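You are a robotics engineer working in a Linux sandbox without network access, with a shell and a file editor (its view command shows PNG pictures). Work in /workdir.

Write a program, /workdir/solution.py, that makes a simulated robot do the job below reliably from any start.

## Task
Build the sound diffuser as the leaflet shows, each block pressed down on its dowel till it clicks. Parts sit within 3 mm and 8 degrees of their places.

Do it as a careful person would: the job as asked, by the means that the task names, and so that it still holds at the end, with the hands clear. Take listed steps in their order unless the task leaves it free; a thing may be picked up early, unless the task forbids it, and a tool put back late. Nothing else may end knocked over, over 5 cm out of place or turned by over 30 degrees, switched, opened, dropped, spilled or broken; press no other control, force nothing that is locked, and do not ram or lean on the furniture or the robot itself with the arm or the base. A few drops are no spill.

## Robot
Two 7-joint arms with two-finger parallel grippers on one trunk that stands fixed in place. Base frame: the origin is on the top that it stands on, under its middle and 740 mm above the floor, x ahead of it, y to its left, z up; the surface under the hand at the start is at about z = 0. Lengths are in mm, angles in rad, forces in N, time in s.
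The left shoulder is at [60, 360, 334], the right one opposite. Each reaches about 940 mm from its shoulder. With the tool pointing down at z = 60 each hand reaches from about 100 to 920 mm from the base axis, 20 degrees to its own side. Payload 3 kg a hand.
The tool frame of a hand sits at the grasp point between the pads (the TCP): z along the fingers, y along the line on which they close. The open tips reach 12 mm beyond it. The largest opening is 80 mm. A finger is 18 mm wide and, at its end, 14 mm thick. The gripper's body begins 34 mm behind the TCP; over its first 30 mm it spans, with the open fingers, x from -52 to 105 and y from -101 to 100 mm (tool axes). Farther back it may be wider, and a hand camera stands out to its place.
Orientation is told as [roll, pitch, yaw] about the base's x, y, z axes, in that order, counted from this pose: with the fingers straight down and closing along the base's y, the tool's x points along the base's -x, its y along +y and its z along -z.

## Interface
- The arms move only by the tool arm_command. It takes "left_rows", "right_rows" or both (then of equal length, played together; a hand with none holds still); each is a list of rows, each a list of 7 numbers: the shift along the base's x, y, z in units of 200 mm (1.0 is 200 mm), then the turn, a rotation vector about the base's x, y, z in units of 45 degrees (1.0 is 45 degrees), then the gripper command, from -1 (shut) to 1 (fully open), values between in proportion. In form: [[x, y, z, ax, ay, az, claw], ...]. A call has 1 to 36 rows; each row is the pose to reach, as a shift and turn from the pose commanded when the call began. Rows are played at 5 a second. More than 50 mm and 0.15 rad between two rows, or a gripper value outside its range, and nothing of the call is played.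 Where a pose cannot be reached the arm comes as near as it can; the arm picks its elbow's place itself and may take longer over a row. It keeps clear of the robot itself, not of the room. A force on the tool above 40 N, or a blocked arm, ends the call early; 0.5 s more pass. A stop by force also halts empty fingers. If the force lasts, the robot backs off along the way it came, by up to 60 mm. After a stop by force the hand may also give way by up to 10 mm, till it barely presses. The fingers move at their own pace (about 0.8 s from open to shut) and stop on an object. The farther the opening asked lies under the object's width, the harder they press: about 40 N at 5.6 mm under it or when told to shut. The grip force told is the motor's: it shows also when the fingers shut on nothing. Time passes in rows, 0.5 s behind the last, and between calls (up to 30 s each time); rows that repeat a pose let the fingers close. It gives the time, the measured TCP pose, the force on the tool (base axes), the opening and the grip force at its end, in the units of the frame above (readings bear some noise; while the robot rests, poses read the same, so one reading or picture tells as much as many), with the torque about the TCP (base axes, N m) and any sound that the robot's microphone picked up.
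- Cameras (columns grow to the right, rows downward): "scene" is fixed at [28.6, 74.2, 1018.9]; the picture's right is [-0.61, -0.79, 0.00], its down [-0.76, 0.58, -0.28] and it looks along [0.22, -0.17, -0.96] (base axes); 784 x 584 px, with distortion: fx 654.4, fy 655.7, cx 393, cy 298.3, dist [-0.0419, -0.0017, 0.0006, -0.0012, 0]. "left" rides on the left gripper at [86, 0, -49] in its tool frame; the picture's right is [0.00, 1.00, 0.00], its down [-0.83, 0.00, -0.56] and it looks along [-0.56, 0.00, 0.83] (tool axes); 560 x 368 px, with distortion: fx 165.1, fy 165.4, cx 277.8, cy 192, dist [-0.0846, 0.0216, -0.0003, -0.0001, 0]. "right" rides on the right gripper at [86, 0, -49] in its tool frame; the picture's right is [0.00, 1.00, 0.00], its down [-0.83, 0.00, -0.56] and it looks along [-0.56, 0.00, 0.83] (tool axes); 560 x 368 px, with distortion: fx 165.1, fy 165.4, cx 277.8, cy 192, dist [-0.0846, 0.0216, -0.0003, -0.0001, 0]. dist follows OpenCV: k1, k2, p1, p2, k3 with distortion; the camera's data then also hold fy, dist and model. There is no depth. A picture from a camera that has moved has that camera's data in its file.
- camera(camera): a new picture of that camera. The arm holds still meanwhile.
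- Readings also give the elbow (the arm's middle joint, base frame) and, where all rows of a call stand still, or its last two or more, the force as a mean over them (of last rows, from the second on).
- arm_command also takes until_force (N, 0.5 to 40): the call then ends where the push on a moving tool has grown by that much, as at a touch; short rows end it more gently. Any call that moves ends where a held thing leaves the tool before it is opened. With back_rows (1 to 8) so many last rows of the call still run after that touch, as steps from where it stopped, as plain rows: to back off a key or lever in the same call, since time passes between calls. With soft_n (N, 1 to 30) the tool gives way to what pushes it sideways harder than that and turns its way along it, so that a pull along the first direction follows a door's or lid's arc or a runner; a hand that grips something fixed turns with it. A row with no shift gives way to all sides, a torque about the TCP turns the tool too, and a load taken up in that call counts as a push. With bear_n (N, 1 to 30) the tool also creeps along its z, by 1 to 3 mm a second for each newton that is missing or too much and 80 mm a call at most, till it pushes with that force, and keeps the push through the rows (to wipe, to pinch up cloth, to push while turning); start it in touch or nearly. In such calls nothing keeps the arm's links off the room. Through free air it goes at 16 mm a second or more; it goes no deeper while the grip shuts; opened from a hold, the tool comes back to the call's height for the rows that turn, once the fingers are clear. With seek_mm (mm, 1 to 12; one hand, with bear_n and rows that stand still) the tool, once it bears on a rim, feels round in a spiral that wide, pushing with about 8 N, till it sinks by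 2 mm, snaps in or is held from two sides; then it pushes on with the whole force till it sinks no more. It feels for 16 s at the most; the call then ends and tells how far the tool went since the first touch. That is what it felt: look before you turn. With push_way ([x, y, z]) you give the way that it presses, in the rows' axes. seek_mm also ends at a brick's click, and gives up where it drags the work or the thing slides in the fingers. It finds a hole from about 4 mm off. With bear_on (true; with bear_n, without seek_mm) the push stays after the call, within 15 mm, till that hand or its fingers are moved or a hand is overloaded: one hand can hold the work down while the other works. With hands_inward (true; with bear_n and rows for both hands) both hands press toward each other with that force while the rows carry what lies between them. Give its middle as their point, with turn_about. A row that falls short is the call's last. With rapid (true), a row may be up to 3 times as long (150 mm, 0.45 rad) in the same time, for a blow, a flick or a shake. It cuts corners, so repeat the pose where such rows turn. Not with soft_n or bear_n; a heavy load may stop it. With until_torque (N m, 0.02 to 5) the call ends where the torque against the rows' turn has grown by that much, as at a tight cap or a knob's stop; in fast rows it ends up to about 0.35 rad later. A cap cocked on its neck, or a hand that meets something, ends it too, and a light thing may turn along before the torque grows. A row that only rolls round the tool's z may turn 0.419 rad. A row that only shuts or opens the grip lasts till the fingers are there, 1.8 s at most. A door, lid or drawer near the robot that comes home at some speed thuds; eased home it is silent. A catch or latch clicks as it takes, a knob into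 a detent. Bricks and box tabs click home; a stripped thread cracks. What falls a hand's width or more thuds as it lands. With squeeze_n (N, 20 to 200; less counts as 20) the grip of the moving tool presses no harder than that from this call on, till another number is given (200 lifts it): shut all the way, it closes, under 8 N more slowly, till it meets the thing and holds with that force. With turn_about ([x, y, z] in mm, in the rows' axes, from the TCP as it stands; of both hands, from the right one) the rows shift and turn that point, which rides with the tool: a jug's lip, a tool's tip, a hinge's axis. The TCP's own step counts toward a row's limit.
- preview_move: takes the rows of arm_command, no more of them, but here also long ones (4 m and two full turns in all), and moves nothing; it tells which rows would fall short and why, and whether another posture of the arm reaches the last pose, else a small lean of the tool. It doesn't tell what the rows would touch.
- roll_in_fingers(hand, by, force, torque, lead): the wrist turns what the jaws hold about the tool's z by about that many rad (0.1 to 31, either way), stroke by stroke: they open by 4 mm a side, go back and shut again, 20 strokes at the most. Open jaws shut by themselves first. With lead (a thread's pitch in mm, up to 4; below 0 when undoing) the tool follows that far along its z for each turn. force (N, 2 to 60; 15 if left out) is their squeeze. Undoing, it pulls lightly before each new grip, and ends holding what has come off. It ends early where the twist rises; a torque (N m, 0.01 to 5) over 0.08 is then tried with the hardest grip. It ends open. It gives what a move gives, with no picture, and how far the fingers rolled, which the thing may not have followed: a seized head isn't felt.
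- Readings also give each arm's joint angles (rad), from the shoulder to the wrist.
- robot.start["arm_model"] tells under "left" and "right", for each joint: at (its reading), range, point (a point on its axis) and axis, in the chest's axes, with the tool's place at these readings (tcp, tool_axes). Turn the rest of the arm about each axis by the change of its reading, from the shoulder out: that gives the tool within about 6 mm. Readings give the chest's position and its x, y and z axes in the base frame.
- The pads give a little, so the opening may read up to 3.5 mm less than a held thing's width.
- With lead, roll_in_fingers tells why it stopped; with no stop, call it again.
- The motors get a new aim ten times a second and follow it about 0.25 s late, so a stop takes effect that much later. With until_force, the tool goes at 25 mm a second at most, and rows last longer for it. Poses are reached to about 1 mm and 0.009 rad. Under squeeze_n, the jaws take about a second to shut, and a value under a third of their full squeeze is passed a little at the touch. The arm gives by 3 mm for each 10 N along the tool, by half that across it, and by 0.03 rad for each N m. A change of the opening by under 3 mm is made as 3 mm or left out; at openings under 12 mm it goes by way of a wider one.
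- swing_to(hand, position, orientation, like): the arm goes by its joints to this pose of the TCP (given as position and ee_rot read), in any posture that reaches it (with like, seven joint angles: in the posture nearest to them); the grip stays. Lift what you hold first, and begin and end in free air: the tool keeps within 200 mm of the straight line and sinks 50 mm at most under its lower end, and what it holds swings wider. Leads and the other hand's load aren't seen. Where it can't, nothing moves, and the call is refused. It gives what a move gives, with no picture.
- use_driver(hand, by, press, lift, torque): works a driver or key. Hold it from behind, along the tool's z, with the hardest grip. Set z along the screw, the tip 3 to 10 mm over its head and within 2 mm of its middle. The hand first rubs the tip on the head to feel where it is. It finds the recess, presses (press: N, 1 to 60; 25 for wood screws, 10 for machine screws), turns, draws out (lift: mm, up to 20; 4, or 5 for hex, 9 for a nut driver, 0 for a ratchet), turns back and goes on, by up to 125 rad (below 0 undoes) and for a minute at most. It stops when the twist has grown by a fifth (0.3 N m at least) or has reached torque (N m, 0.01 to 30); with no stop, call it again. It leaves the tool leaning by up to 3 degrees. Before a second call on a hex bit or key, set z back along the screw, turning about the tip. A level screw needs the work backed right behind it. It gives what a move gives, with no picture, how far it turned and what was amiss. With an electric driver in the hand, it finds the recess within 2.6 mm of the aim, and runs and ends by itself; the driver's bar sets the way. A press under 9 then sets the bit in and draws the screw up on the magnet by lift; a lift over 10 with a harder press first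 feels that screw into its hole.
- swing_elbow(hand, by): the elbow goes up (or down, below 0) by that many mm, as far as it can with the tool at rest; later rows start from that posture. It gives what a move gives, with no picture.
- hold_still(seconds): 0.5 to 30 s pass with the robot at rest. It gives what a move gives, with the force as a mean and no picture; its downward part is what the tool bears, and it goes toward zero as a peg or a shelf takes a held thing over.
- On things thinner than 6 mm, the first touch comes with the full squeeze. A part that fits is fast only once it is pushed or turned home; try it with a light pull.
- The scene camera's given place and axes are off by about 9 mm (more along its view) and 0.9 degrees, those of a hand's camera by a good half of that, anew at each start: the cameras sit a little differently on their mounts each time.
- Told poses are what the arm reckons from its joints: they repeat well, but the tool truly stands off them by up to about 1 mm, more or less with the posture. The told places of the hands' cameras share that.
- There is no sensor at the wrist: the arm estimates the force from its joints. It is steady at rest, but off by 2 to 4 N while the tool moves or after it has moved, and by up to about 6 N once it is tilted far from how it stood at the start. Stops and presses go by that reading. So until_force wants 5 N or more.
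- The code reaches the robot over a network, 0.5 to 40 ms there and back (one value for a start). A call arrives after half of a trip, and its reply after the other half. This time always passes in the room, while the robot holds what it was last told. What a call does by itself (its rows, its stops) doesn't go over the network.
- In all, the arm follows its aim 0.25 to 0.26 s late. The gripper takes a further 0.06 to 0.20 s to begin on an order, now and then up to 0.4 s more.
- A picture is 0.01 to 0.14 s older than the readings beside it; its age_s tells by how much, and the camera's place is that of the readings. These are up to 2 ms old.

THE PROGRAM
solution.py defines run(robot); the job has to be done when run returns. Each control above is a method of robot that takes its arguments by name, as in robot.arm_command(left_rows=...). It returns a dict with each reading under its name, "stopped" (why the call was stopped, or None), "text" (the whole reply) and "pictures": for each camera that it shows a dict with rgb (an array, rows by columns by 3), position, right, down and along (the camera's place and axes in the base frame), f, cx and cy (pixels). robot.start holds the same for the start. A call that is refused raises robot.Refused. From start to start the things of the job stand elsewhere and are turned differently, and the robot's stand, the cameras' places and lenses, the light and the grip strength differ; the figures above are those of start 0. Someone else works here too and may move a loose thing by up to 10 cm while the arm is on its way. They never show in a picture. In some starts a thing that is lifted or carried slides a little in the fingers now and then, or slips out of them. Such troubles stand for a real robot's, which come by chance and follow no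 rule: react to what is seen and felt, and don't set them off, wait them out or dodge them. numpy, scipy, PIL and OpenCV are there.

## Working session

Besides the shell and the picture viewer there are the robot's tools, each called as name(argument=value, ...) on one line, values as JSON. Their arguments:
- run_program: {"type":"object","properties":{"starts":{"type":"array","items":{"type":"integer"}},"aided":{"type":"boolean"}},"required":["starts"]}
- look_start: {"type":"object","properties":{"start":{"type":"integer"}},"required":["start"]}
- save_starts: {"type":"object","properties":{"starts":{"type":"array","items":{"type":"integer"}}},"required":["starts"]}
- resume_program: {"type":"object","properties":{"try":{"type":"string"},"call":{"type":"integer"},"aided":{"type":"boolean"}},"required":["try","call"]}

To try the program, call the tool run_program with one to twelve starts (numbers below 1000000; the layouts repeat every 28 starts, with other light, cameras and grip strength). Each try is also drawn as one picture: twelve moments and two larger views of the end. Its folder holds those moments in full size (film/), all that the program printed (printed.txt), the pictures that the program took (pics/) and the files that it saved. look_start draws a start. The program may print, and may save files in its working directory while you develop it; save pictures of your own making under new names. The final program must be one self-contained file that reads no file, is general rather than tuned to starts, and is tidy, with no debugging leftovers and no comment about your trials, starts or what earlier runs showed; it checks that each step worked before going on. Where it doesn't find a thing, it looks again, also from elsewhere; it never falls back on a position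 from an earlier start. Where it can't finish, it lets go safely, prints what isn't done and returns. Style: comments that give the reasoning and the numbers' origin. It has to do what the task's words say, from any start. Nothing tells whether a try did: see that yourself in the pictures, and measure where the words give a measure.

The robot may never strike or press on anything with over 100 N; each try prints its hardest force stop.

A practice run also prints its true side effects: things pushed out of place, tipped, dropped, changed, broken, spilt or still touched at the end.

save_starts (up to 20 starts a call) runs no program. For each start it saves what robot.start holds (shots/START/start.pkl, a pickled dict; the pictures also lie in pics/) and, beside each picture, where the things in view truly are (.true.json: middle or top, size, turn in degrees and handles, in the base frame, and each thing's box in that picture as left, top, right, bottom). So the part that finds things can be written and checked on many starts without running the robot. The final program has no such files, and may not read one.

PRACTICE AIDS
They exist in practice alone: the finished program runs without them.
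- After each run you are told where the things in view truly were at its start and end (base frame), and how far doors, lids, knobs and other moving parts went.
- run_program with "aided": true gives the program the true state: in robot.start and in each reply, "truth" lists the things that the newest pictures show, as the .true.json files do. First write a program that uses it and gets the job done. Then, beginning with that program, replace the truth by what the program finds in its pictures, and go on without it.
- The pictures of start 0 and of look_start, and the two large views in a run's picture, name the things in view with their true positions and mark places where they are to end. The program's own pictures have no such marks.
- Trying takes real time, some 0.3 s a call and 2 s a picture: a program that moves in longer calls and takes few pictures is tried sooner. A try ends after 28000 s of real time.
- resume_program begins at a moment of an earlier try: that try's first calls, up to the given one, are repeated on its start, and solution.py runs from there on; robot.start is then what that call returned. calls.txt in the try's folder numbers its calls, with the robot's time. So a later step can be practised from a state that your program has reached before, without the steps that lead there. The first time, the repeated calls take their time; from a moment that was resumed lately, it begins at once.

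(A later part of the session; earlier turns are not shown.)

```bash
cd /workdir; cat src/e_job.py
```

```text
# ---------------------------------------------------------------------------------------- the job

# Places of the left hand's camera (x, y, z, yaw and tilt in degrees); the right hand's are their mirror images.
# The overview covers the bench from above, the side views add its near corners from elsewhere.
OVERVIEW = [(340, 330, 390, 0, 25), (290, 0, 420, 0, 25), (290, -130, 380, -60, 20), (170, -60, 340, -90, 10)]
SIDE_VIEWS = [(330, 160, 330, 0, 10), (220, 570, 360, 50, 25)]
LEAFLET_VIEWS = [(300, 0, 330, -90, 25), (300, -150, 330, -120, 25), (330, 100, 330, -60, 25)]
# These are counted from the board's middle and face three ways, which sets the mount's error apart.
AROUND_BOARD = [(0, 60, 250, -90, 10), (50, 0, 250, -160, 10), (-40, 0, 240, 0, 0)]
TOUCH = 10      # N; the force reading is off by up to 6 N while the tool moves
LIKELY = 0.3    # least score of a block that is expected in the pictures, where the hand may shade it
CERTAIN = 0.45  # and of one that is to be added to the list: between stray edges (0.2) and plain view (0.6 and up)


class Builder:
    def __init__(self, robot):
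        self.robot = robot
        self.arms = [Arm(robot, 'right'), Arm(robot, 'left')]
        self.arm = None     # the arm at work; the other one is parked
        self.bench = Bench(self.arms)
        self.grip = None    # the grip by which a block is held just now
        self.hold = None    # and that block, in the tool frame
        self.silent = []    # a cell for each press that gave no click

    # ---- getting about

    def way_out(self):
        """The waypoints to the gate. From a tight place the hand first goes back the way it came, bit by bit."""
        arm, bench, trail = self.arm, self.bench, self.arm.trail[::-1]
        for first in range(0, 150, 5):
            way = bench.route(arm, arm.pose, arm.gate, OPEN_HAND)
            if way and arm.can_follow(way):
                return way
            arm.move(*(bench.raised(pose, OPEN_HAND) for pose in [arm.pose] + trail[first:first + 5]))
        raise Trouble(f'the {arm.name} hand finds no way out')

    def to_gate(self, arm):
        arm.opening = 80.0
        if arm.facing is not None:
            arm.swing_to_gate()
        elif arm is self.arm:
            arm.travel(*self.way_out())
        else:                           # from where it stood at the start
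            arm.travel(arm.pose + UP * max(0, arm.gate[2] - arm.pose[2]), arm.gate)

    def park(self, arm, work=(260, 0)):
        """Reach out to the arm's own side, with the shoulder's narrow side towards the other hand's work."""
        if arm.facing is None:
            self.to_gate(arm)
        facing = arm.bearing(np.array(work))
        # The first joint points at the work or away from it, whichever is nearer to the arm's own side. The
        # upper arm leans away from the work, and the third joint turns the forearm out to the side.
        first = wrap(0.7 - arm.side * facing, np.pi) - 0.7
        lean, third = -0.4 * np.cos(first + arm.side * facing), -np.pi / 2 - first
        parked = np.array([first, lean, third, 1.85 - lean * np.cos(third), 0, 1.3, 0])
        try:
            arm.swing(parked)
        except self.robot.Refused:      # not every posture has a way there
            arm.swing_to_gate()
            arm.swing(parked)
        arm.facing = facing
        if arm is self.arm:
            self.arm = None

    def use(self, arm, work=(260, 0)):
        """Give the bench to this arm. The other's shoulder is in the way of work within 260 mm of its column."""
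        other = next(other for other in self.arms if other is not arm)
        work = np.array(work[:2])
        if other.facing is None or (np.linalg.norm(work - other.shoulder[:2]) < 260
                                    and abs(other.bearing(work) - other.facing) > 0.3):
            self.park(other, work)
        if arm is self.arm:
            self.way_out()      # from where it can get out, it can get anywhere
        else:
            self.to_gate(arm)
            self.arm = arm

    def untwist(self):
        """Keep the elbow on top. The robot lets the first and third joints drift against each other, till it hangs
        out towards the mast. At the hub the two are in line, so a swing can set them right while the hand stays put.
        """
        arm = self.arm
        first, _, third = arm.read('joint angles')[:3]
        # With the first joint 0.5 rad ahead of the third, the elbow leans away from the mast as the arm reaches across.
        way = abs(first - third - 0.5) > 0.6 and self.bench.route(arm, arm.pose, arm.hub, OPEN_HAND)
        if way and arm.can_follow(way):
            arm.travel(*way)
            with contextlib.suppress(self.robot.Refused):   # the robot's own check of each path still stands
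                arm.swing(arm.solve(arm.hub[None])[1][0] + [-0.28, 0, 0.28, 0, 0, 0, 0])

    def by_turns(self):
        return sorted(self.arms, key=lambda arm: arm is not self.arm)

    def look_from_any(self, poses):
        """A list with the picture from the first of the poses that the arm gets to, or an empty one."""
        arm = self.arm
        arm.opening = 80.0
        self.untwist()
        for pose in poses:
            way = self.bench.route(arm, arm.pose, pose, OPEN_HAND)
            if way and arm.can_follow(way):
                arm.travel(*way)
                return [arm.look()]
        return []

    def look_from(self, stations, origin=(0, 0)):
        arm, views = self.arm, []
        for x, y, z, yaw, tilt in stations:
            pose = np.r_[origin[0] + x, origin[1] + arm.side * y, z, np.radians([arm.side * yaw, 0, tilt])]
            pose[:3] -= tool_axes(pose) @ CAMERA
            views += self.look_from_any([pose])
        if not views:
            raise Trouble(f'the {arm.name} hand cannot get to where it is to look from')
        return views

    # ---- finding things

    def get_bearings(self):
        """Calibrate both cameras on the board, read the leaflet and list the blocks."""
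        bench, views = self.bench, []
        for arm in self.arms:
            self.use(arm)
            for stations in (OVERVIEW, SIDE_VIEWS + OVERVIEW, OVERVIEW):
                own = self.look_from(stations)[-len(OVERVIEW):]
                count, place = max((find_dowels(view) for view in own[1:]), key=lambda found: found[0])
                if count > 10:      # more than half of the dowels
                    own += self.look_from(AROUND_BOARD, place)
                    place = calibrate(own[1:], place)
                    if place is not None:
                        break
            else:
                raise Trouble('the backboard was not found')
            views += own
        bench.board = Board(place)
        for arm in self.arms[::-1] + [None]:
            leaflet = read_leaflet(views)
            if leaflet and self.suits_dowels(leaflet[0], views):
                break
            if arm is None:
                raise Trouble('the leaflet could not be read')
            self.use(arm)
            views += self.look_from(LEAFLET_VIEWS)
        bench.board.design, bench.leaflet = leaflet[0], [leaflet[1]]
        self.list_blocks(views)
        self.survey(views)

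    def suits_dowels(self, design, views):
        """Whether the cells that the plan leaves empty are just those without a dowel."""
        board = self.bench.board
        dowels = CELLS @ turn(board.place[2]).T + [*board.place[:2], DOWEL_TOP - 1]
        colours = np.array([view.colour(dowels) + 8 for view in views[-len(AROUND_BOARD):] if view.sees(dowels).all()])
        if not len(colours):
            return True
        warm = np.log(colours[..., 0] / colours[..., 2]).mean(0)
        empty = np.array([kind is None for kind in design])
        return not empty.all() and warm[empty].max(initial=-np.inf) < warm[~empty].min()

    def list_blocks(self, views):
        """The first list of the loose blocks; none has fallen yet, so they all lie level."""
        bench = self.bench
        for kind in reversed(HEIGHT):   # tall ones first, as they hide the low ones
            for block in candidates(views, kind, bench.solids()):
                if block.score > CERTAIN and bench.lacks(kind) and bench.could_be(block):
                    bench.blocks.append(block)
        for block in bench.blocks:
            find_hole(block, views, bench.solids(block))

    def take_stock(self, views):
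        """Follow the board and the blocks; one that has moved by more than a nudge may lie otherwise now."""
        bench, board = self.bench, self.bench.board
        if not (board.follow(closest(views, board.place, 3), [])
                or board.follow(self.look_from(AROUND_BOARD, board.place), [])):
            raise Trouble('the board is not to be seen')
        for block in bench.blocks:
            found = follow(block, views, bench.solids(block))
            if found is None or np.linalg.norm((found.centre - block.centre)[:2]) > 5:
                bench.strike_off(block)
            else:
                block.centre, block.axes = found.centre, found.axes

    def look_around(self, place):
        """Close-ups of a place from all sides; the other arm helps out where one reaches too few of them."""
        views = {}
        for arm, side in itertools.product(self.by_turns(), np.arange(4) * np.pi / 2):
            poses = [] if views.get(side) else self.bench.viewpoints(arm, place, side)
            if poses and (arm is self.arm or sum(map(len, views.values())) < 3):
                self.use(arm, place)
                views[side] = self.look_from_any(poses)
        return sum(views.values(), [])

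    def search(self, kind, views, in_vain):
        """Take close-ups of the likeliest place for a lacking block, and list the block if they bear it out."""
        bench, solids = self.bench, self.bench.solids()
        guesses = candidates(views, kind, solids)
        guesses += [tumbled(views, kind, solids, lost.centre, 130) for lost in bench.lost if lost.kind == kind]
        guess = max(filter(bench.could_be, guesses), default=None,
                    key=lambda g: g.score - 0.3 * sum(np.linalg.norm(g.centre - place) < 30 for place in in_vain))
        if guess is None:
            in_vain.append(np.full(3, np.inf))
            return
        views += self.look_around(guess.centre)
        block = tumbled(views, kind, solids, guess.centre, 45)
        if block.score > CERTAIN and bench.could_be(block):
            find_hole(block, views, solids)
            bench.blocks.append(block)
        else:
            in_vain.append(guess.centre)

    def survey(self, views):
        """Search for the blocks that the list lacks, from more places if need be, and find the free spots."""
        bench = self.bench
        elsewhere = list(zip(self.by_turns(), (SIDE_VIEWS, SIDE_VIEWS + OVERVIEW)))
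        for kind in reversed(HEIGHT):
            in_vain = []
            while bench.lacks(kind) and len(in_vain) < 4:
                if in_vain and elsewhere:
                    arm, stations = elsewhere.pop(0)
                    self.use(arm)
                    views += self.look_from(stations)
                self.search(kind, views, in_vain)
        bench.lost = [block for block in bench.lost if bench.lacks(block.kind)]
        columns = np.array([arm.shoulder[:2] for arm in self.arms])
        corners = np.array([*columns, *(box.centre[:2] for box in [bench.board.slab(), *bench.leaflet, *bench.blocks])])
        spots = flat_spots(views, bench.blocks, bench.solids(), corners)
        # Within 190 mm of a column the hand has no room to turn.
        bench.spots = spots[np.linalg.norm(spots[:, None, :2] - columns, axis=-1).min(1) > 190]

    def find_again(self, block, listed, view):
        """A loose block in a new picture; it is struck off the list if it is gone or has moved."""
        found = follow(block, [view], self.bench.solids(listed))
        if found is None or np.linalg.norm(found.centre - listed.centre) > 8:
            self.bench.strike_off(listed)
            raise Trouble(f'a {block.kind} block is no longer where it was')
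        return found

    def look_for_hole(self, block):
        """Look at the block's ends till it is clear which of them has the hole."""
        ends = [end for end in (block.axes[:, 2], -block.axes[:, 2]) if end[2] > -0.5]
        for arm, end in itertools.product(self.by_turns(), ends):
            if block.sure >= 1:
                return
            poses = self.bench.viewpoints(arm, block.centre + end * block.half[2], np.arctan2(end[1], end[0]))
            if poses:
                self.use(arm, block.centre)
            for view in self.look_from_any(poses):
                seen = self.find_again(block, block, view)
                find_hole(seen, [view], self.bench.solids(block))
                block.axes, block.sure = seen.axes, seen.sure

    # ---- one move

    def checked(self, move):
        """Find the move's waypoints, and ask the robot whether its arm can follow them."""
        grip, arm, route = move.grip, move.grip.arm, self.bench.route
        move.way_on = route(arm, grip.pose, move.pose, gripper(grip.width) + FITTINGS + [grip.hold])
        if move.way_on is None or not self.bench.within_reach(arm, np.array([grip.pose, move.pose])).all():
            return False
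        self.use(arm, grip.pose)
        self.untwist()
        move.way_in = route(arm, arm.pose, grip.pose, OPEN_HAND)
        if move.way_in is None:
            return False
        way = [*move.way_in, grip.pose, move.way_on[0]]
        if arm.can_follow(way + move.way_on[1:] + [move.pose]):
            return True
        self.bench.failed.append((arm, move.pose if arm.can_follow(way) else grip.pose))
        return False

    def pick(self, move):
        """Go down on the block in stages, with a picture at each, since someone may move it meanwhile."""
        grip, arm, bench = move.grip, self.arm, self.bench
        block, hold, pose = grip.block, grip.hold, grip.pose
        arm.opening = grip.opening
        bench.failed.append((arm, pose))    # till it has worked
        arm.travel(*move.way_in)
        bench.strike_off(block)             # so that it is measured anew if this fails
        over_top = block.top + 10 - placed(gripper(grip.opening)[:4], pose[None]).bottom.min()
        back = np.r_[turn(*pose[3:5])[:, 2], 0, 0, 0] / np.cos(pose[4])     # upward, along the gripped faces
        for height in (over_top, 0, None):
            block = self.find_again(block, grip.block, arm.look())
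            pose = pose_for(hold, block, pose)
            if height is None:
                break
            arm.travel(pose + back * over_top + UP * (arm.pose[2] - pose[2] - over_top))
            if not arm.move(pose + back * height, step=5, until_force=TOUCH) and arm.pose[2] > pose[2] + 2.5:
                raise Trouble(f'the hand met something on its way down to a {block.kind} block')
        if np.linalg.norm(pose[:2] - arm.pose[:2]) > 3.5:
< truncated lines 288-290 >
...dth') + 0.5 - grip.width) > 1.5:     # the pads give by about half a millimetre
            arm.set_opening(grip.opening)
            raise Trouble(f'the fingers did not close squarely on a {block.kind} block')
        # The fingers centre the block and square it up; only its place along the pads is left to chance.
        hold.centre = block.held_at(arm.measured()).centre * [1, 0, 1]
        self.grip, self.hold = grip, hold
        bench.lost.pop()
        bench.failed.pop()

    def drag(self, move):
        """Draw a block along under the shut fingertips; where it ends up has to be seen."""
        grip, arm = move.grip, self.arm
        self.bench.failed.append((arm, grip.pose))
        arm.opening = 80.0
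        arm.travel(*move.way_in)
        self.find_again(grip.block, grip.block, arm.look())
        self.bench.strike_off(grip.block)
        arm.set_opening(0)
        arm.move(grip.pose - 5 * UP, step=5, until_force=TOUCH)
        arm.bear(TOUCH)
        arm.move(arm.pose + move.pose - grip.pose, step=4, bear_n=TOUCH, push_way=[0, 0, -1])
        raise Trouble(f'a {grip.block.kind} block had to be dragged into the open')

    def held_block(self):
        pose = self.arm.measured()
        return self.hold.carried(pose[:3], tool_axes(pose))

    def check_hold(self):
        """Take a picture and measure how the block sits in the fingers, where it may slide or swivel."""
        if self.arm.read('gripper_width') < self.grip.width - 10:
            raise Trouble(f'a {self.hold.kind} block slipped out of the fingers')
        view, pose = self.arm.look(), self.arm.measured()
        found = follow_held(self.held_block(), view, pose)
        if found.score > LIKELY:
            self.hold = found.held_at(pose)
        return view

    def let_go(self, opening):
        """Open, and rise clear. Returns the block as it should now stand."""
        block = self.held_block()
        self.arm.set_opening(opening)
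        if self.arm.read('gripper_width') < self.grip.width + 1:    # so small a change may be left out
            self.arm.set_opening(opening + 2)
        self.grip = self.hold = None
        self.arm.move(self.arm.pose + 16 * UP, step=3)      # gently, till the pads are past the block
        self.arm.rise(self.bench.raised(self.arm.pose, OPEN_HAND)[2])
        return block

    def put_down(self, move):
        arm, bench = self.arm, self.bench
        target = move.grip.hold.carried(move.pose[:3], tool_axes(move.pose))
        arm.travel(*move.way_on)
        clear = arm.move(move.pose + UP * 30, step=5, until_force=TOUCH)
        self.check_hold()
        pose = pose_for(self.hold, target, move.pose)
        if clear:   # the last leg aims below the bench and ends at the touch
            arm.travel(pose + UP * (arm.pose[2] - pose[2]))
            arm.move(pose - UP * 8, step=2.5, until_force=TOUCH)
        if not -6 < self.held_block().bottom - target.bottom < 8:   # a tray's floor is at 4 mm, its rim at 12
            bench.shunned.append(target)
            raise Trouble(f'a {target.kind} block found no flat place to stand')
        bench.shunned += [move.grip.block] * (not move.grip.upright)
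        target.centre = self.let_go(move.grip.width + 16).centre
        bench.blocks.append(target)
        bench.blocks[-1] = self.find_again(target, target, arm.look())

    def aim(self, move):
        """The tool's pose with the block on its seat, from one picture of both the block and the board."""
        board = self.bench.board
        view, before = self.check_hold(), board.block(move.cell)
        # The pads must bear on the block's sides with some 5 of their 18 mm, or the push would twist it out.
        pads = (PADS * UP[:3] - self.hold.centre) @ self.hold.axes
        if pads[2] > self.hold.half[2] + 4.5 or np.abs(pads[:2]).max() > 12.5:
            raise Trouble(f'a {self.hold.kind} block has slid too far in the fingers to be pressed')
        seen, seat = board.follow([view], self.bench.blocks + [self.held_block()]), board.block(move.cell)
        if not seen or np.linalg.norm(seat.centre - before.centre) > 18:
            raise Trouble('the board is no longer where it was')
        sideways = move.grip.hold.carried(move.pose[:3], tool_axes(move.pose)).axes[:, 0] @ seat.axes
        seat.axes = seat.axes @ turn(np.round(np.arctan2(sideways[1], sideways[0]) / (np.pi / 2)) * np.pi / 2)
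        # Blur makes the block look slimmer, and so half a pixel farther from the camera than it is.
        seat.centre += 0.7 * turn(move.pose[3])[:, 0]
        return pose_for(self.hold, seat, move.pose)

    def push(self, force):
        """Push straight down up to that force. Returns how far the block then stands above the board."""
        # The arm gives 14 mm at the force limit. At 6 mm/s the force grows by only 5 N while the stop takes effect.
        self.arm.move(self.arm.pose - UP * (self.held_block().bottom - BOARD_TOP + 14), step=1.2, until_force=force)
        return self.held_block().bottom - BOARD_TOP

    def press(self):
        """Push a block that is on its dowel till it clicks. That takes 20 to 27 N; the pads slide from 30 N on."""
        # After a force stop the hand backs off so far that it can tug the catch open again. So it bears down
        # instead, as far as that goes, and in the end keeps a light push on the block while the fingers open.
        for force in (21, 25, 30):
            if not self.arm.clicked:
                self.arm.bear(force)
        if not self.arm.clicked:
            self.push(TOUCH)
        self.arm.bear(5)

    def insert(self, move):
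        """Lower the block between its neighbours, till the dowel is at least 5 mm deep in its hole."""
        arm, board = self.arm, self.bench.board
        dowel = DOWEL_TOP - BOARD_TOP
        # The gap is only 1 mm, so the block passes each neighbour's top 0.7 mm farther from it than its seat is.
        way = [np.r_[0.7 * away, height + past, 0, 0, 0] for height, away in board.rims(move.cell) for past in (5, -3)]
        way += [UP * (dowel + 5), UP * -4]
        arm.travel(*move.way_on)
        seat = self.aim(move)
        arm.travel(seat + way[0] + UP * (arm.pose[2] - seat[2] - way[0][2]))
        arm.move(seat + way[0] + 3 * UP, step=5, until_force=TOUCH)
        for attempt in range(7):
            # If it didn't go in, the aim is off by more than the picture shows: try round about.
            seat = self.aim(move) + np.r_[0.8 * RING[3 * attempt % 8] * (attempt > 0), 0, 0, 0]
            arm.travel(seat + way[0])
            arm.move(*(seat + offset for offset in way[1:]), step=2.5, until_force=12)
            short = self.held_block().bottom - BOARD_TOP
            if short > dowel + 4 and attempt > 1:       # again on a neighbour's rim: feel for the gap
                arm.bear(14, seek_mm=3)
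                short = self.push(12)
            if 5 < short < dowel + 4:                   # on the dowel's chamfer it may just need another push
                short = self.push(16)
            if 5 < short < dowel + 4:                   # on its tip: feel for the hole
                arm.bear(16, seek_mm=3)
                short = self.held_block().bottom - BOARD_TOP
            if short < dowel - 5 or arm.clicked:
                return
            arm.rise(seat[2] + way[0][2])
        move.grip.block.sure = 0    # it may be upside down after all
        raise Trouble(f'a {self.hold.kind} block would not go down on its dowel')

    def leave_seated(self, move):
        """Let go of the pressed block, and count it as seated if it has clicked and is seen in its place."""
        board = self.bench.board
        # The least opening there is: at 42 mm the fingers' backs would spread against the dowels on both sides.
        block = self.let_go(float(self.arm.read('gripper_width')) + 3.2)
        # A block that is held askew jams on its dowel, and pulling it off would lift the loose board. Let go, it
        # rights itself, to be taken afresh and pressed again. If it stays silent thrice, it had clicked as it fell.
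        if not self.arm.clicked and self.silent.count(move.cell) < 2:
            self.silent.append(move.cell)
            seat = board.block(move.cell)
            self.bench.blocks.append(Block(seat.kind, seat.centre + 2 * UP[:3], seat.axes, sure=1))
            raise Trouble(f'a {block.kind} block did not click')
        board.seated.add(move.cell)
        view = self.arm.look()
        board.follow([view], self.bench.blocks)
        if not self.is_seated(move.cell, [view]):
            if not self.arm.clicked:    # with a click it is fast, and it is the board that has to be found
                board.seated.remove(move.cell)
                self.bench.lost.append(block)
            raise Trouble(f'a {block.kind} block is not seen in its place after the press')

    def is_seated(self, cell, views):
        """Whether the pictures show the cell's block within the 3 mm and 8 degrees that the task allows."""
        board = self.bench.board
        block = board.block(cell)
        others = [board.block(other) for other in board.seated - {cell}] + self.bench.blocks
        found = refine(block, views, others, (1, 1, 1, 1e-3, 1e-3, 0.03))
        return (found.score > LIKELY and np.linalg.norm(found.centre - block.centre) < 3
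                and found.axes[:, 0] @ block.axes[:, 0] > np.cos(np.radians(8)))

    def carry(self, move):
        self.bench.failed.append((self.arm, move.pose))     # till it has worked
        self.arm.clicked = False
        if move.cell is None:
            self.put_down(move)
        else:
            if move.cell == self.bench.board.threaded(move.grip.block):
                self.arm.move(self.aim(move), step=2.5, until_force=12)     # it is on its dowel: only square it
            else:
                self.insert(move)
            self.press()
            self.leave_seated(move)
        self.bench.failed.pop()

    def clear_hand(self, at_once=False):
        """After trouble: rise, and put down what the fingers may still hold, on a free spot or at once."""
        arm, bench = self.arm, self.bench
        if self.grip and arm.read('gripper_width') < self.grip.width - 10:
            bench.lost.append(self.held_block())
            del bench.failed[-1:]   # a slip says nothing against the goal
            self.grip = self.hold = None
        if not self.grip:           # higher than usual, as a fallen block may lie on top of the others
            arm.rise(max(bench.raised(arm.pose, OPEN_HAND)[2], CEILING + 70))
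            return
        parts = gripper(self.grip.width) + FITTINGS + [self.hold]
        arm.rise(bench.raised(arm.pose, parts)[2])
        for move in [] if at_once else bench.onto_spots(self.grip, clear_of=[]):
            move.way_on = bench.route(arm, arm.pose, move.pose, parts)
            if move.way_on and arm.can_follow([*move.way_on, move.pose]):
                self.carry(move)
                return
        arm.move(arm.pose - UP * self.held_block().bottom, step=3, until_force=TOUCH)
        bench.lost.append(self.let_go(self.grip.width + 8))

    # ---- the whole

    def advance(self, kind):
        """One move towards the blocks of this kind; any that has fallen onto the board is dealt with first."""
        bench = self.bench
        strays = [block for block in bench.blocks if bench.board.slab(200).gap(block) < 3]
        blocks = [block for block in bench.blocks if block.kind == kind]
        for block in strays + blocks:
            self.look_for_hole(block)
        for _ in range(2):      # poses that have failed are tried again only if nothing else is left
            moves = itertools.chain(bench.moves([stray for stray in strays if stray.kind == kind]),
                                    bench.moves(strays, clear_of=[]), bench.moves(blocks))
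            for move in filter(self.checked, itertools.islice(moves, 150)):
                self.pick(move)
                self.carry(move)
                return
            for move in filter(self.checked, bench.drags(blocks + strays)):
                self.drag(move)
            bench.failed, bench.shunned = [], []
        raise Trouble(f'no {kind} block can be taken')

    def build(self):
        try:
            self.get_bearings()
        except Exception as trouble:
            print(f'{trouble}; looking again')
            self.bench = Bench(self.arms)
            self.get_bearings()
        board, troubles, upset = self.bench.board, 0, False
        for _ in range(100):    # 18 blocks, a few second grips, and ample spare
            kind = next((kind for kind in HEIGHT if board.open_cells(kind)), None)
            if kind is None:
                return
            try:
                if upset:
                    self.use(self.by_turns()[0])
                    self.clear_hand()
                    views = self.look_from(OVERVIEW)
                    self.take_stock(views)
                    self.survey(views)
                    upset = False
                before = len(board.seated)
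                self.advance(kind)
                troubles *= len(board.seated) == before
            except Exception as trouble:    # a refused call or a fit without a solution is met in the same way
                print(f'{trouble}; looking again')
                troubles, upset = troubles + 1, True
                if troubles == 12:          # in a row, without a block seated in between
                    break
        raise Trouble(f'the {kind} blocks could not all be put on')

    def finish(self):
        """Let go, look the work over and take the hands clear. Returns the cells that lack their block."""
        board, views = self.bench.board, []
        for attempt in range(4):
            try:
                if self.arm:
                    self.clear_hand(at_once=attempt > 1)
                    if board and board.design:
                        views = self.look_from([(0, 0, 330, 0, 10), (0, 0, 330, -90, 10)], board.place)
                    self.park(self.arm)
            except Exception as trouble:
                print(trouble)
        if not board or not board.design:
            return None
        if views:
            board.follow(views, [])
        return [cell for cell, kind in enumerate(board.design)
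                if kind and (cell not in board.seated or views and not self.is_seated(cell, views))]


def run(robot):
    builder = Builder(robot)
    try:
        builder.build()
    except Exception as trouble:
        print(f'Stopping: {trouble}.')
    lacking = builder.finish()
    if lacking is None:
        print('Not done: no block is on the board.')
    elif lacking:
        design = builder.bench.board.design
        names = [f'{design[cell]} block in row {cell // 5 + 1}, column {cell % 5 + 1}' for cell in lacking]
        print(f'Not done: {"; ".join(names)}.')
    else:
        print('Done: every block has clicked onto its dowel.')
```

```bash
cd /workdir; cat src/c_arm.py; sed -n 284,293p src/e_job.py
```

```text
# ---------------------------------------------------------------------------------------- arms

class Arm:
    """One arm: its moves in terms of poses, its camera, and what it can reach."""

    def __init__(self, robot, name):
        self.robot, self.name, self.side = robot, name, 1 if name == 'left' else -1
        self.reply, self.calibration = robot.start, Calibration()
        model = robot.start['arm_model'][name]
        chest, chest_axes = np.array(robot.start['chest position']), np.array(robot.start['chest axes']).T
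        self.model_angles, self.limits = np.array(model['at']), np.array(model['range']).T
        self.pivots = np.array(model['point']) @ chest_axes.T + chest
        self.hinges = unit(np.array(model['axis']) @ chest_axes.T)
        self.tcp, self.tool = chest_axes @ model['tcp'] + chest, chest_axes @ np.array(model['tool_axes']).T
        self.shoulder = self.pivots[0]
        # The gate between work and parking place is higher than the leaflet and clear of the arm's column.
        self.gate = np.array([420, self.side * 560, 400, self.side * 0.5, 0, 0])
        # At the hub, high over the bench's middle, the upper arm stands upright.
        self.hub = np.array([330, -self.side * 110, 360, -self.side, 0, 0])
        self.pose = np.zeros(6)     # the pose last commanded
        self.pose = self.measured()
        self.trail = []             # the poses that it has come through since its last swing
        self.opening = 80.0         # the opening last commanded; 0 while the fingers hold a block
        self.clicked = False        # whether a catch was heard to snap in, and not to pop out again since
        self.facing = None          # while the arm is parked, the bearing of the work that it is parked for

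    def read(self, key):
        return np.array(self.reply[f'{self.name}_{key}'], float)

    def measured(self):
        angles = Rotation.from_euler('xyz', self.read('ee_rot')).as_euler('ZXY')
        return np.r_[self.read('position'), self.pose[3:] + wrap(angles - self.pose[3:])]

    def rows(self, poses):
        """The rows of arm_command for these poses: in units of 200 mm and 45 degrees, and 80 mm from shut to open."""
        turns = Rotation.from_matrix(tool_axes(poses) @ tool_axes(self.pose).T).as_rotvec()
        # Beyond half a turn the shortest rotation vector jumps to the other side; keep it with the yaw instead.
        past = (turns[:, 2] * (poses[:, 3] - self.pose[3]) < 0) & (np.abs(poses[:, 3] - self.pose[3]) > 2)
        turns[past] -= 2 * np.pi * unit(turns[past])
        claw = np.full(len(poses), self.opening / 40 - 1)
        rows = np.c_[(poses[:, :3] - self.pose[:3]) / 200, turns / (np.pi / 4), claw]
        return {f'{self.name}_rows': rows.tolist()}

    def play(self, poses, **options):
        """One call of arm_command; returns whether it ran to its end."""
        self.reply = self.robot.arm_command(**self.rows(poses), **options)
        lines = self.reply['text'].splitlines()
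        for line in lines:
            if 'leant' in line:
                print(line)
        heard = ' '.join(line for line in lines if line.startswith('heard'))
        self.clicked = (self.clicked or 'snap' in heard) and 'pop' not in heard
        stopped, at = self.reply['stopped'], self.measured()
        if not stopped and 'out of reach' not in self.reply['text'] and 'bear_n' not in options:
            self.trail += [self.pose, *poses[:-1]]
            self.pose = poses[-1]
            return True
        if stopped and "row's line" in stopped:     # the robot's aim stays on the path, level with the tool
            path = spaced([self.pose, *poses], 0.1, 0.002)
            at = path[nearest(path, at)]
        self.trail += [self.pose, *poses[:nearest(poses, at)]]
        self.pose = at
        if stopped and 'left the tool' in stopped:
            raise Trouble('a block slipped out of the fingers')
        return False

    def move(self, *waypoints, step=40.0, **options):
        """Go through the waypoints; each is repeated once, since the arm lags a row behind and would cut corners."""
        path = [self.pose] + [pose for pose in waypoints for _ in range(2)]
        poses = spaced(path[:-1], step, 0.13)   # a row may go 50 mm and 0.15 rad, and a call may have 36 rows
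        return all(self.play(poses[first:first + 36], **options) for first in range(0, len(poses), 36))

    def travel(self, *waypoints):
        """A move through free air. If it is stopped all the same, the hand goes back 60 mm the way it came."""
        path = np.vstack([self.pose, spaced([self.pose, *waypoints], 20, 0.06)])
        if not self.move(*waypoints):
            reason = self.reply['stopped'] or 'out of reach'
            self.move(*path[nearest(path, self.pose)::-1][:4])
            raise Trouble(f'the {self.name} hand stopped on its way ({reason})')
        # Rows count from the robot's own aim, which a stop may leave a few millimetres from the pose kept here.
        # In free air the reading shows that; half of it is taken over, as the rest may be the joints' friction.
        self.pose = (self.pose + self.measured()) / 2

    def bear(self, force, **options):
        """Push straight down till the force is that great; the push stays."""
        self.play(np.tile(self.pose, (4, 1)), bear_n=force, push_way=[0, 0, -1], **options)

    def rise(self, height):
        """Straight up to that height of the TCP; going up from anywhere is safe, as nothing overhangs."""
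        if height > self.pose[2]:
            self.move(self.pose + UP * (height - self.pose[2]))

    def set_opening(self, opening):
        self.opening = opening
        self.play(self.pose[None])

    def swing(self, angles):
        """Go by the joints to about these angles."""
        tcp, axes, _, _ = self.chain(angles[None])
        orientation = Rotation.from_matrix(axes[0] @ DOWN).as_euler('xyz')
        self.reply = self.robot.swing_to(hand=self.name, position=tcp[0].tolist(), orientation=orientation.tolist(),
                                         like=angles.tolist())
        self.pose, self.trail = self.unwound(self.measured()), []
        if self.reply['stopped']:
            raise Trouble(f'the {self.name} arm stopped in its swing ({self.reply["stopped"]})')

    def swing_to_gate(self):
        """Go there by the joints, which brings the arm into its usual posture."""
        self.swing(self.solve(self.gate[None])[1][0])
        self.facing = None

    def can_follow(self, waypoints):
        """The robot's own word on a path, asked for in coarse rows so that it fits into one call."""
        poses = spaced([self.pose, *waypoints], 200, 0.8)[:36]
        return self.robot.preview_move(**self.rows(poses))['text'].startswith('every row is in reach')

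    def look(self):
        picture = self.robot.camera(camera=self.name)['pictures'][self.name]
        pose = self.measured()
        hand = [part.carried(pose[:3], tool_axes(pose)) for part in gripper(self.read('gripper_width'))]
        return View(picture, self.calibration, hand)

    def chain(self, angles):
        """The tool's places and axes, and the joints' pivots and hinges, for an array of joint angles."""
        axes, origin, pivots, hinges = np.eye(3)[None], np.zeros((len(angles), 3)), [], []
        for pivot, hinge, change in zip(self.pivots, self.hinges, (angles - self.model_angles).T[..., None, None]):
            pivots.append(axes @ pivot + origin)
            hinges.append(np.broadcast_to(axes @ hinge, origin.shape))
            cross = np.cross(np.eye(3), hinge)
            axes = axes @ (np.eye(3) + np.sin(change) * cross + (1 - np.cos(change)) * cross @ cross)
            origin = pivots[-1] - axes @ pivot
        return axes @ self.tcp + origin, axes @ self.tool, np.stack(pivots, 1), np.stack(hinges, 1)

    def bearing(self, poses):
        return np.arctan2(poses[..., 1] - self.shoulder[1], poses[..., 0] - self.shoulder[0])

    def twist(self, poses):
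        """How far the last joint is from the middle of its range, roughly, at these poses."""
        return poses[..., 3] - self.bearing(poses) - self.side * self.limits[:, 6].mean()

    def unwound(self, poses):
        """The same poses with the yaw counted the way that the last joint can turn."""
        poses = np.array(poses, float)
        poses[..., 3] += wrap(self.twist(poses)) - self.twist(poses)
        return poses

    def solve(self, poses):
        """Which poses the arm reaches in its usual posture (elbow up, third joint at rest), and how."""
        wanted, bearing = tool_axes(poses), self.bearing(poses)
        angles = np.stack(np.broadcast_arrays(-self.side * bearing, 0.3, 0, 2.2, 0, 0.7,
                                              self.side * (poses[:, 3] - bearing)), 1)
        for _ in range(20):     # damped least squares, with 300 mm weighing as much as one radian
            tcp, axes, pivots, hinges = self.chain(angles)
            miss = np.c_[(poses[:, :3] - tcp) / 300, Rotation.from_matrix(wanted @ axes.transpose(0, 2, 1)).as_rotvec()]
            slopes = np.concatenate([np.cross(hinges, tcp[:, None] - pivots) / 300, hinges], 2)
            slopes[:, 2] = 0
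            step = slopes @ np.linalg.solve(slopes.transpose(0, 2, 1) @ slopes + 2e-3 * np.eye(6), miss[..., None])
            step = step[..., 0] / np.maximum(1, np.abs(step).max(1) / 0.4)
            angles = np.clip(angles + step, self.limits[0] + 0.04, self.limits[1] - 0.04)
        # With the elbow nearly straight, the model's 6 mm of error decide whether a pose is in reach.
        return (np.linalg.norm(miss, axis=1) < 4e-3) & (angles[:, 3] > 0.45), angles, pivots[:, 4]


            arm.travel(pose + back * over_top + UP * (arm.pose[2] - pose[2] - over_top))
            if not arm.move(pose + back * height, step=5, until_force=TOUCH) and arm.pose[2] > pose[2] + 2.5:
                raise Trouble(f'the hand met something on its way down to a {block.kind} block')
        if np.linalg.norm(pose[:2] - arm.pose[:2]) > 3.5:
            raise Trouble(f'a {block.kind} block moved between the fingers')
        arm.set_opening(0)
        if abs(arm.read('gripper_width') + 0.5 - grip.width) > 1.5:     # the pads give by about half a millimetre
            arm.set_opening(grip.opening)
            raise Trouble(f'the fingers did not close squarely on a {block.kind} block')
        # The fingers centre the block and square it up; only its place along the pads is left to chance.
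```

```bash
cd /workdir; cat src/d_plan.py
```

```text
# ---------------------------------------------------------------------------------------- planning

# The hand may tilt further with the camera going up (+) than with the camera going down (-). The pairs that
# are a quarter turn apart, such as 55 and -35 degrees, stand a lying block up.
TILTS = np.radians([0, 15, -15, 30, -30, -35, -40, 45, 50, 55, 60])
STEEPEST_PRESS = np.radians(20)     # with more tilt the hand's body would dip among the blocks on the board
MARGIN = 4.0                        # least gap between the hand and anything else; places are known to 1 mm
# The scene camera's mast is part of the robot and stands on its origin: foot, neck, plate and pole.
MAST = [Box([0, 0, 25], [100, 100, 50]), Box([0, 0, 70], [70, 70, 40]), Box([-25, 0, 107], [200, 56, 34]),
        Box([-8, 0, 400], [60, 44, 560])]
# What stands beyond the bench's far edge isn't surveyed, so hand and wrist stay on this side of it.
BEYOND = Box([850, 0, 400], [400, 3000, 1600])


@dataclass(eq=False)
class Grip:
    arm: Arm
    block: Block
    pose: np.ndarray
    width: float        # of the block between the fingers; 0 if they only press on its top
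    opening: float      # of the fingers on their way down
    put_tilt: float     # the tilt at which the block is level again, to be put down
    upright: bool       # whether it then has its hole at the bottom
    cost: float
    blockers: list      # loose blocks that stand in the hand's way

    @property
    def hold(self):
        return self.block.held_at(self.pose)

    @property
    def rank(self):
        """How many more grips it takes after this one till the block can go on its dowel."""
        return 2 if not self.upright else int(abs(self.put_tilt) > STEEPEST_PRESS)

    def poses_over(self, centres, yaws):
        """The tool's poses that hold the block level with its middle at the centres."""
        poses = np.c_[centres, yaws, np.zeros(len(yaws)), np.full(len(yaws), self.put_tilt)]
        poses[:, :3] -= tool_axes(poses) @ self.hold.centre
        return self.arm.unwound(poses)


@dataclass(eq=False)
class Move:
    grip: Grip
    pose: np.ndarray        # of the tool where it lets go
    cell: int = None        # None if the block goes to a free spot
    way_in: list = None     # the waypoints from above the hand's present place to above the block
    way_on: list = None     # and from there to above its goal


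def pose_for(hold, block, near):
    """The tool's pose at which the block in its fingers is just where the given block is."""
    axes = block.axes @ hold.axes.T
    angles = Rotation.from_matrix(axes @ DOWN).as_euler('ZXY')
    return np.r_[block.centre - axes @ hold.centre, near[3:] + wrap(angles - near[3:])]


class Bench:
    """What is known of the things on the bench, and the moves that are possible among them."""

    def __init__(self, arms):
        self.arms = arms
        self.board = None
        self.leaflet = []       # the sheet as a box, once it is found
        self.blocks = []        # the loose ones
        self.spots = np.zeros((0, 3))
        self.failed = []        # (arm, pose) at which a hand was refused or met something
        self.shunned = []       # boxes where a block found no flat place to rest, or could not be stood up
        self.lost = []          # blocks as they were last seen, before they slipped or were struck off the list

    def fixed(self):
        board = [self.board.slab(), *self.board.dowels(), *self.board.blocks()] if self.board else []
        return MAST + [BEYOND] + self.leaflet + board

    def solids(self, but=None):
        """What may hide a block in the pictures. The mast's foot is left out: it is low, and rounder than its box."""
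        columns = [Box([*arm.shoulder[:2], 200], [105, 105, 400]) for arm in self.arms]
        return [self.board.slab(), *self.board.blocks(), *self.leaflet, *MAST[1:], *columns, *self.others(but)]

    def could_be(self, block):
        """Whether a block that the pictures seem to show is over the bench, has room, and rests on something."""
        # Some overlap is no objection: a falling block nudges its neighbours, and the boxes are drawn amply.
        gap = min(box.gap(block) for box in self.solids())
        return block.centre[0] > BENCH[0] and block.bottom > -8 and gap > -9 and (block.bottom < 25 or gap < 8)

    def raised(self, pose, parts):
        """The pose lifted, if need be, till the lowest of the parts is at the ceiling and above all blocks."""
        ceiling = max([CEILING] + [block.top + 15 for block in self.blocks])
        return pose + UP * max(0, ceiling - placed(parts, pose[None]).bottom.min())

    def lacks(self, kind):
        """How many blocks of this kind the plan still needs that aren't on the list."""
        return len(self.board.open_cells(kind)) - sum(block.kind == kind for block in self.blocks)

    def strike_off(self, block):
        if block in self.blocks:
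            self.blocks = self.others(block)
            self.lost.append(block)

    def others(self, block):
        return [other for other in self.blocks if other is not block]

    def gaps(self, hands, boxes):
        """The least gap between each hand and each box (hands by boxes)."""
        return np.array([box.gaps(hands).min(1) for box in boxes]).reshape(len(boxes), len(hands.centre)).T

    def within_reach(self, arm, poses):
        """Which poses the arm can take. The robot keeps 40 mm from its own columns, which are 60 mm in radius."""
        good, _, wrists = arm.solve(poses)
        hands = placed(gripper(56) + FITTINGS[:-1], poses)
        wrists = np.stack([wrists] + [poses[:, :3] - back * tool_axes(poses)[..., 2] for back in (130, 200, 250)], 1)
        for owner in self.arms:
            good &= np.linalg.norm((wrists - owner.shoulder)[..., :2], axis=-1).min(1) > 168
            for z in range(0, 400, 30):
                good &= hands.distance(np.r_[owner.shoulder[:2], z]).min(1) > 103
        # The robot steers the forearm round the mast by the elbow, which has no hold on the wrist where the hand is
        # in line with the forearm: from about 20 degrees of lean towards the shoulder. There the wrist, which lies
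        # 200 mm up the tool and 88 mm nearer the shoulder, needs room for the forearm's bulge of some 130 mm.
        homeward, lean = unit(arm.shoulder[:2] - poses[:, :2]), -tool_axes(poses)[:, :2, 2]
        near = np.linalg.norm(poses[:, :2] + 200 * lean + 88 * homeward, axis=1) < 165
        good &= ~near | ((lean * homeward).sum(1) < np.sin(np.radians(20)))
        for failed_arm, pose in self.failed:
            good &= (failed_arm is not arm) | (np.abs(poses - pose) > [12, 12, 12, 0.1, 0.1, 0.07]).any(1)
        return good

    def open_above(self, arm, poses):
        """Which poses the arm can take, and rise from: the TCP goes up to about 60 mm over the ceiling."""
        high = poses + UP * (CEILING + 60 - poses[:, 2:3])
        return self.within_reach(arm, np.vstack([poses, (poses + high) / 2, high])).reshape(3, -1).all(0)

    def viewpoints(self, arm, place, side):
        """A few poses from which the camera sees the place from about that side (an angle), best first."""
        aside, radius, height, yaw, tilt = np.array(list(itertools.product(
            (0, 0.4, -0.4), (140, 80), (220, 290), np.arange(12) * np.pi / 6, (0, 0.44)))).T
        back = np.c_[radius * np.cos(side + aside), radius * np.sin(side + aside), height]
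        poses = arm.unwound(np.c_[place + back, yaw, 0 * yaw, tilt])
        poses[:, :3] -= tool_axes(poses) @ CAMERA
        sight = -(unit(back)[:, None] @ tool_axes(poses))[:, 0]     # in the tool frame
        good = (sight @ CAMERA_AXIS > np.cos(0.65)) & (sight[:, 0] > -0.72)     # in the picture, short of the fingers
        good &= self.within_reach(arm, poses)
        costs = np.abs(aside) + height / radius / 2     # a low view shows the sides best; and turning takes time
        costs += np.abs(arm.twist(poses)) / 3 + np.abs(poses[:, 3] - arm.pose[3]) / 6
        clear = self.gaps(placed(OPEN_HAND, poses), self.fixed()).min(1) > 2 * MARGIN
        return [poses[k] for k in np.argsort(costs) if good[k] and clear[k]][:4]

    def grips(self, block, others, tilts=TILTS):
        """Every way to take the block by two of its sides that only loose blocks could hinder."""
        up = np.abs(block.axes[2]).argmax()
        top = block.axes[:, up] * np.sign(block.axes[2, up])
        grips = []
        for across, sign in itertools.product({0, 1, 2} - {up}, (1, -1)):
            width, closing = 2 * block.half[across], sign * block.axes[:, across]
            if width > 55:      # of the 80 mm, the rest is needed to get round the block
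                continue
            ahead = np.cross(closing, top)
            yaw, roll = np.arctan2(-closing[0], closing[1]), np.arcsin(closing[2])
            lean = np.arctan2(*(top @ turn(yaw, roll))[[0, 2]])
            flip = np.arctan2(-block.axes[:, 2] @ ahead, block.axes[:, 2] @ top)
            length, ways = block.half[3 - up - across], []
            for tilt in tilts:
                # Stand it up if the hand can turn so far; else keep it lying, or lay it down if it is upside down.
                turns = [flip] * (across != 2) + ([0.0] if up != 2 else [np.pi / 2, -np.pi / 2])
                by = next((by for by in turns if TILTS.min() - 0.01 < tilt + by < TILTS.max() + 0.01), None)
                if by is None:
                    continue
                # The pads go 9 mm under the top, or 3 mm where the tips need the room. Along the block they go
                # in the middle or near an end, and for turning it over near the end that will be on top.
                over = abs(by) > 0.1
                shifts = -np.sign(by) * (length - np.array([10, 4])) if over else (0, length - 10, 10 - length)
                put_pose = np.array([[0, 0, PADS * np.cos(tilt + by), 0, 0, tilt + by]])
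                dip = placed(gripper(width) + FITTINGS, put_pose).bottom.min()    # of the hand, from the pads' middle
                for shift, depth in itertools.product(shifts, (9, 3)):
                    pads = block.centre + top * (block.half[up] - depth) + ahead * shift
                    tcp = pads + PADS * turn(yaw, roll, tilt + lean)[:, 2]
                    put_low = dip + (length + abs(shift) if over else 2 * block.half[up] - depth)
                    cost = abs(tilt) * 4 + 1.5 * (depth < 9) + abs(shift) / 6
                    ways.append(([*tcp, yaw, roll, tilt + lean], tilt + by, across != 2 and by == flip, put_low, cost))
            if ways:
                grips += self.clear_grips(block, others, width, *map(np.array, zip(*ways)))
        return sorted(grips, key=lambda grip: grip.cost)

    def clear_grips(self, block, others, width, poses, put_tilts, upright, put_low, costs):
        """The grips at those of the poses that an arm reaches, clear of the bench and of all that is fixed."""
        reach = {arm: self.open_above(arm, arm.unwound(poses)) for arm in self.arms}
        ground = min(block.bottom, 4)   # the bench, or a tray's floor
        grips = []
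        for slack in (16, 8):   # the opening beyond the block's width: ample, or narrow where room is short
            hands = placed(gripper(width + slack) + FITTINGS, poses)
            fixed, loose = self.gaps(hands, self.fixed()).min(1), self.gaps(hands, others)
            low = np.minimum(hands.bottom.min(1), put_low + ground)
            clear = (fixed > MARGIN) & (low > ground + MARGIN) & (block.gaps(hands)[:, 4:].min(1) > MARGIN)
            for arm in self.arms:
                for k in np.flatnonzero(clear & reach[arm]):
                    pose = arm.unwound(poses[k])
                    gap = min([fixed[k], *loose[k][loose[k] > MARGIN]])
                    # Tight gaps cost, and so do parts below 16 mm, which might meet the rim of a tray.
                    cost = (costs[k] + 1.5 * (slack < 16) + max(0, 12 - gap) / 2 + max(0, 16 - low[k]) / 2
                            + abs(arm.twist(pose)) / 2 + np.linalg.norm(pose[:2] - arm.shoulder[:2]) / 300)
                    blockers = [other for other, apart in zip(others, loose[k]) if apart <= MARGIN]
                    grips.append(Grip(arm, block, pose, width, width + slack, put_tilts[k], upright[k], cost, blockers))
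        return grips

    def room(self, grip, poses, slack):
        """The hand's least gap where it lets go at these poses; negative where the arm doesn't reach."""
        hands = placed(gripper(grip.width + slack) + FITTINGS, poses)
        gaps = np.minimum(self.gaps(hands, self.fixed() + self.others(grip.block)).min(1), hands.bottom.min(1))
        clear = gaps > MARGIN
        if clear.any():
            gaps[clear] = np.where(self.open_above(grip.arm, poses[clear]), gaps[clear], -1)
        return gaps

    def onto_board(self, grip):
        """The moves that take the gripped block onto one of its dowels, best first."""
        board, block = self.board, grip.block
        if board.threaded(block) is not None:
            return [Move(grip, grip.pose, board.threaded(block))]
        shafts = {cell: board.carried(Box(CELLS[cell], [SIDE, SIDE, 600])) for cell in board.open_cells(block.kind)}
        cells = np.repeat([cell for cell in shafts if all(shafts[cell].gap(b) > 0 for b in self.others(block))], 4)
        if not len(cells):
            return []
        yaws = board.place[2] + np.arange(len(cells)) * np.pi / 2
        poses = grip.poses_over(np.array([board.block(cell).centre for cell in cells]), yaws)
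        gaps = self.room(grip, poses, 4)
        costs = (np.abs(poses[:, 3] - grip.pose[3]) + np.abs(grip.arm.twist(poses))) / 2 + np.maximum(0, 7 - gaps)
        costs += np.linalg.norm(poses[:, :2] - grip.pose[:2], axis=1) / 200
        return [Move(grip, poses[k], int(cells[k])) for k in np.argsort(costs) if gaps[k] > MARGIN][:3]

    def resting_places(self, level, others, clear_of):
        """Where the middle of a level block could be: on up to 12 spots of the bench, then on 4 seated blocks."""
        radius, tall = np.linalg.norm(np.abs(level.axes[:2]) @ level.half), level.top - level.bottom
        lids = np.reshape([block.lid().centre for block in self.board.blocks() if clear_of is None], (-1, 3))
        for feet, count in ((self.spots * [1, 1, 0], 12), (lids, 4)):
            free = np.min([np.where(box.top > feet[:, 2] + 1, box.distance(feet), np.inf)
                           for box in self.fixed() + self.shunned + others]
                          + [part.distance(feet + [0, 0, tall]) for part in clear_of or []], 0) - radius
            # Room around a spot counts up to 50 mm, and a tall block wants more towards the board. Near the board
            # is better, too, but not between the arms' columns, where each arm is in the other's way.
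            to_board = self.board.slab().distance(feet)
            room = np.minimum(np.minimum(free, to_board - tall), 50)
            order = np.argsort(to_board / 15 + np.maximum(0, 130 - feet[:, 0]) / 3 - room)
            feet = feet[order[free[order] > 10]]
            while len(feet) and count:
                yield feet[0] + [0, 0, tall / 2]
                feet, count = feet[np.linalg.norm(feet - feet[0], axis=1) > 45], count - 1

    def onto_spots(self, grip, clear_of=None, to_stand=False):
        """Moves to a place where the block is free for an upright hand, or for one that is to stand it up."""
        others = self.others(grip.block)
        level = grip.hold.carried(np.zeros(3), tool_axes(np.r_[0, 0, 0, 0, 0, grip.put_tilt]))
        tilts, count = (TILTS[np.abs(TILTS) > 0.5], 8) if to_stand else (TILTS[:1], 2)
        moves = []
        for number, place in enumerate(self.resting_places(level, others + [grip.block] * to_stand, clear_of)):
            poses = grip.poses_over(np.tile(place, (12, 1)), np.arange(12) * np.pi / 6)
            gaps = self.room(grip, poses, 16)
            costs = np.abs(grip.arm.twist(poses)) + (np.abs(poses[:, 3] - grip.pose[3]) + np.maximum(0, 15 - gaps)) / 2
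            for k in [k for k in np.argsort(costs) if gaps[k] > MARGIN][:count]:
                there = grip.hold.carried(poses[k, :3], tool_axes(poses[k]))
                onward = [g.cost for g in self.grips(there, others, tilts) if g.upright >= to_stand and not g.blockers]
                if onward:
                    moves.append((number + costs[k] / 2 + onward[0], Move(grip, poses[k])))
            if len(moves) > 3 or moves and number > 10:
                break
        return [move for _, move in sorted(moves, key=lambda entry: entry[0])][:3]

    def moves(self, blocks, clear_of=None, depth=2):
        """The moves that bring one of the blocks nearer to its dowel, best first.

        With clear_of, a list of boxes, the blocks are only to be put aside, where they don't meet those.
        """
        aside = clear_of is not None
        grips = [grip for block in blocks for grip in self.grips(block, self.others(block))]
        # A block that needs a second grip anyway goes first, while the board beside it is still low.
        easy = {grip.block for grip in grips if grip.rank == 0}
        free = sorted((grip for grip in grips if not grip.blockers),    # and changing arms takes time
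                      key=lambda g: (g.block in easy, g.rank, g.cost + 2 * (g.arm.facing is not None)))
        searched = []
        for grip in free:
            sort = grip.arm, grip.block, grip.put_tilt, grip.upright
            if grip.rank == 0 and not aside:
                yield from self.onto_board(grip)
            elif searched.count(sort) < 2:
                searched.append(sort)
                yield from self.onto_spots(grip, clear_of, to_stand=not grip.upright and not aside)
        # Failing that, it is a gain to bring a block that is awkward to get at into the open,
        plain = {grip.block for grip in free if abs(grip.pose[5]) < 0.1 and grip.put_tilt == 0}
        for grip in [grip for grip in free if grip.block not in plain and not aside][:4]:
            yield from self.onto_spots(grip)
        # or to take away the blocks that are in the hand's way.
        cleared = []
        for grip in sorted(grips, key=lambda g: (len(g.blockers) + g.rank, g.cost)):
            if depth and grip.blockers and grip.blockers not in cleared and len(cleared) < 4:
                cleared.append(grip.blockers)
                hand = [part.carried(grip.pose[:3], tool_axes(grip.pose)) for part in gripper(grip.opening) + FITTINGS]
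                yield from self.moves(grip.blockers, hand, depth - 1)

    def can_grip(self, block, others):
        return not all(grip.blockers for grip in self.grips(block, others))

    def drags(self, blocks):
        """The last resort: moves with shut fingers on a low block's top, that draw it to where it can be gripped.

        The hand is tilted, since flat tips would jam if the block rocks. The tips slide on the block about as much
        as the block on the bench, so a stroke ends after 45 mm, before they slide off; the next one is planned anew.
        """
        yaws, tilts, aheads = np.array(list(itertools.product(
            np.arange(24) * np.pi / 12, (0.35, -0.35, -0.6, 0.7, 1.05), (0, 7)))).T
        poses = np.c_[np.zeros((len(yaws), 3)), yaws, 0 * yaws, tilts]
        poses[:, :3] = np.outer(9 * np.sin(np.abs(tilts)), UP[:3]) - 12 * tool_axes(poses)[..., 2]   # the tips' edge
        poses[:, :3] += (aheads * np.sign(tilts))[:, None] * turn(yaws)[..., 0]     # near a column, off the middle
        low = [block for block in blocks if block.top - block.bottom < 60]      # a taller one would topple
        stuck = [block for block in low if not self.can_grip(block, self.others(block))]
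        for distance, block, way in itertools.product((25, 50, 100), stuck, RING @ turn(self.board.place[2]).T):
            others, shift = self.others(block), np.r_[45 * way, 0, 0, 0]
            path = [block.carried(share * distance * way, np.eye(3)) for share in (0.25, 0.5, 0.75, 1)]
            if (any(box.gap(on) < min(box.gap(block) - 1, 2) for box in self.fixed() + others for on in path)
                    or not self.can_grip(path[-1], others)):
                continue
            for arm in self.arms:
                starts = arm.unwound(poses + np.r_[block.lid().centre, 0, 0, 0])
                grips = [Grip(arm, block, pose, 0, 0, pose[5], False, 0, []) for pose in starts]
                gaps = np.minimum(self.room(grips[0], starts, 0), self.room(grips[0], starts + shift, 0))
                costs = 8 * np.abs(tilts) + aheads + np.abs(arm.twist(starts)) + np.maximum(0, 12 - gaps) / 2
                yield from [Move(grips[k], starts[k] + shift) for k in np.argsort(costs) if gaps[k] > MARGIN][:3]

    def route(self, arm, start, goal, parts):
        """Waypoints from above the start to above the goal, or None: straight, or in a bow ahead of the robot."""
        first, last = self.raised(start, parts), self.raised(goal, parts)
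        # The x at which the bow leaves and enters, if it does: 270 mm clears the columns, 370 mm with any tilt.
        for leave, enter in sorted(itertools.product((0, 270, 370), repeat=2), key=lambda pair: (max(pair), sum(pair))):
            bow = [np.r_[x, pose[1:]] for x, pose in ((leave, first), (enter, last)) if x]
            poses = spaced([first, *bow, last], 25, 0.15)
            if (self.gaps(placed(parts, poses), self.fixed() + self.blocks).min() > MARGIN
                    and self.within_reach(arm, poses[2:]).all()):    # where the hand stands, it can stand
                return [first, *bow, last]
        return None
```

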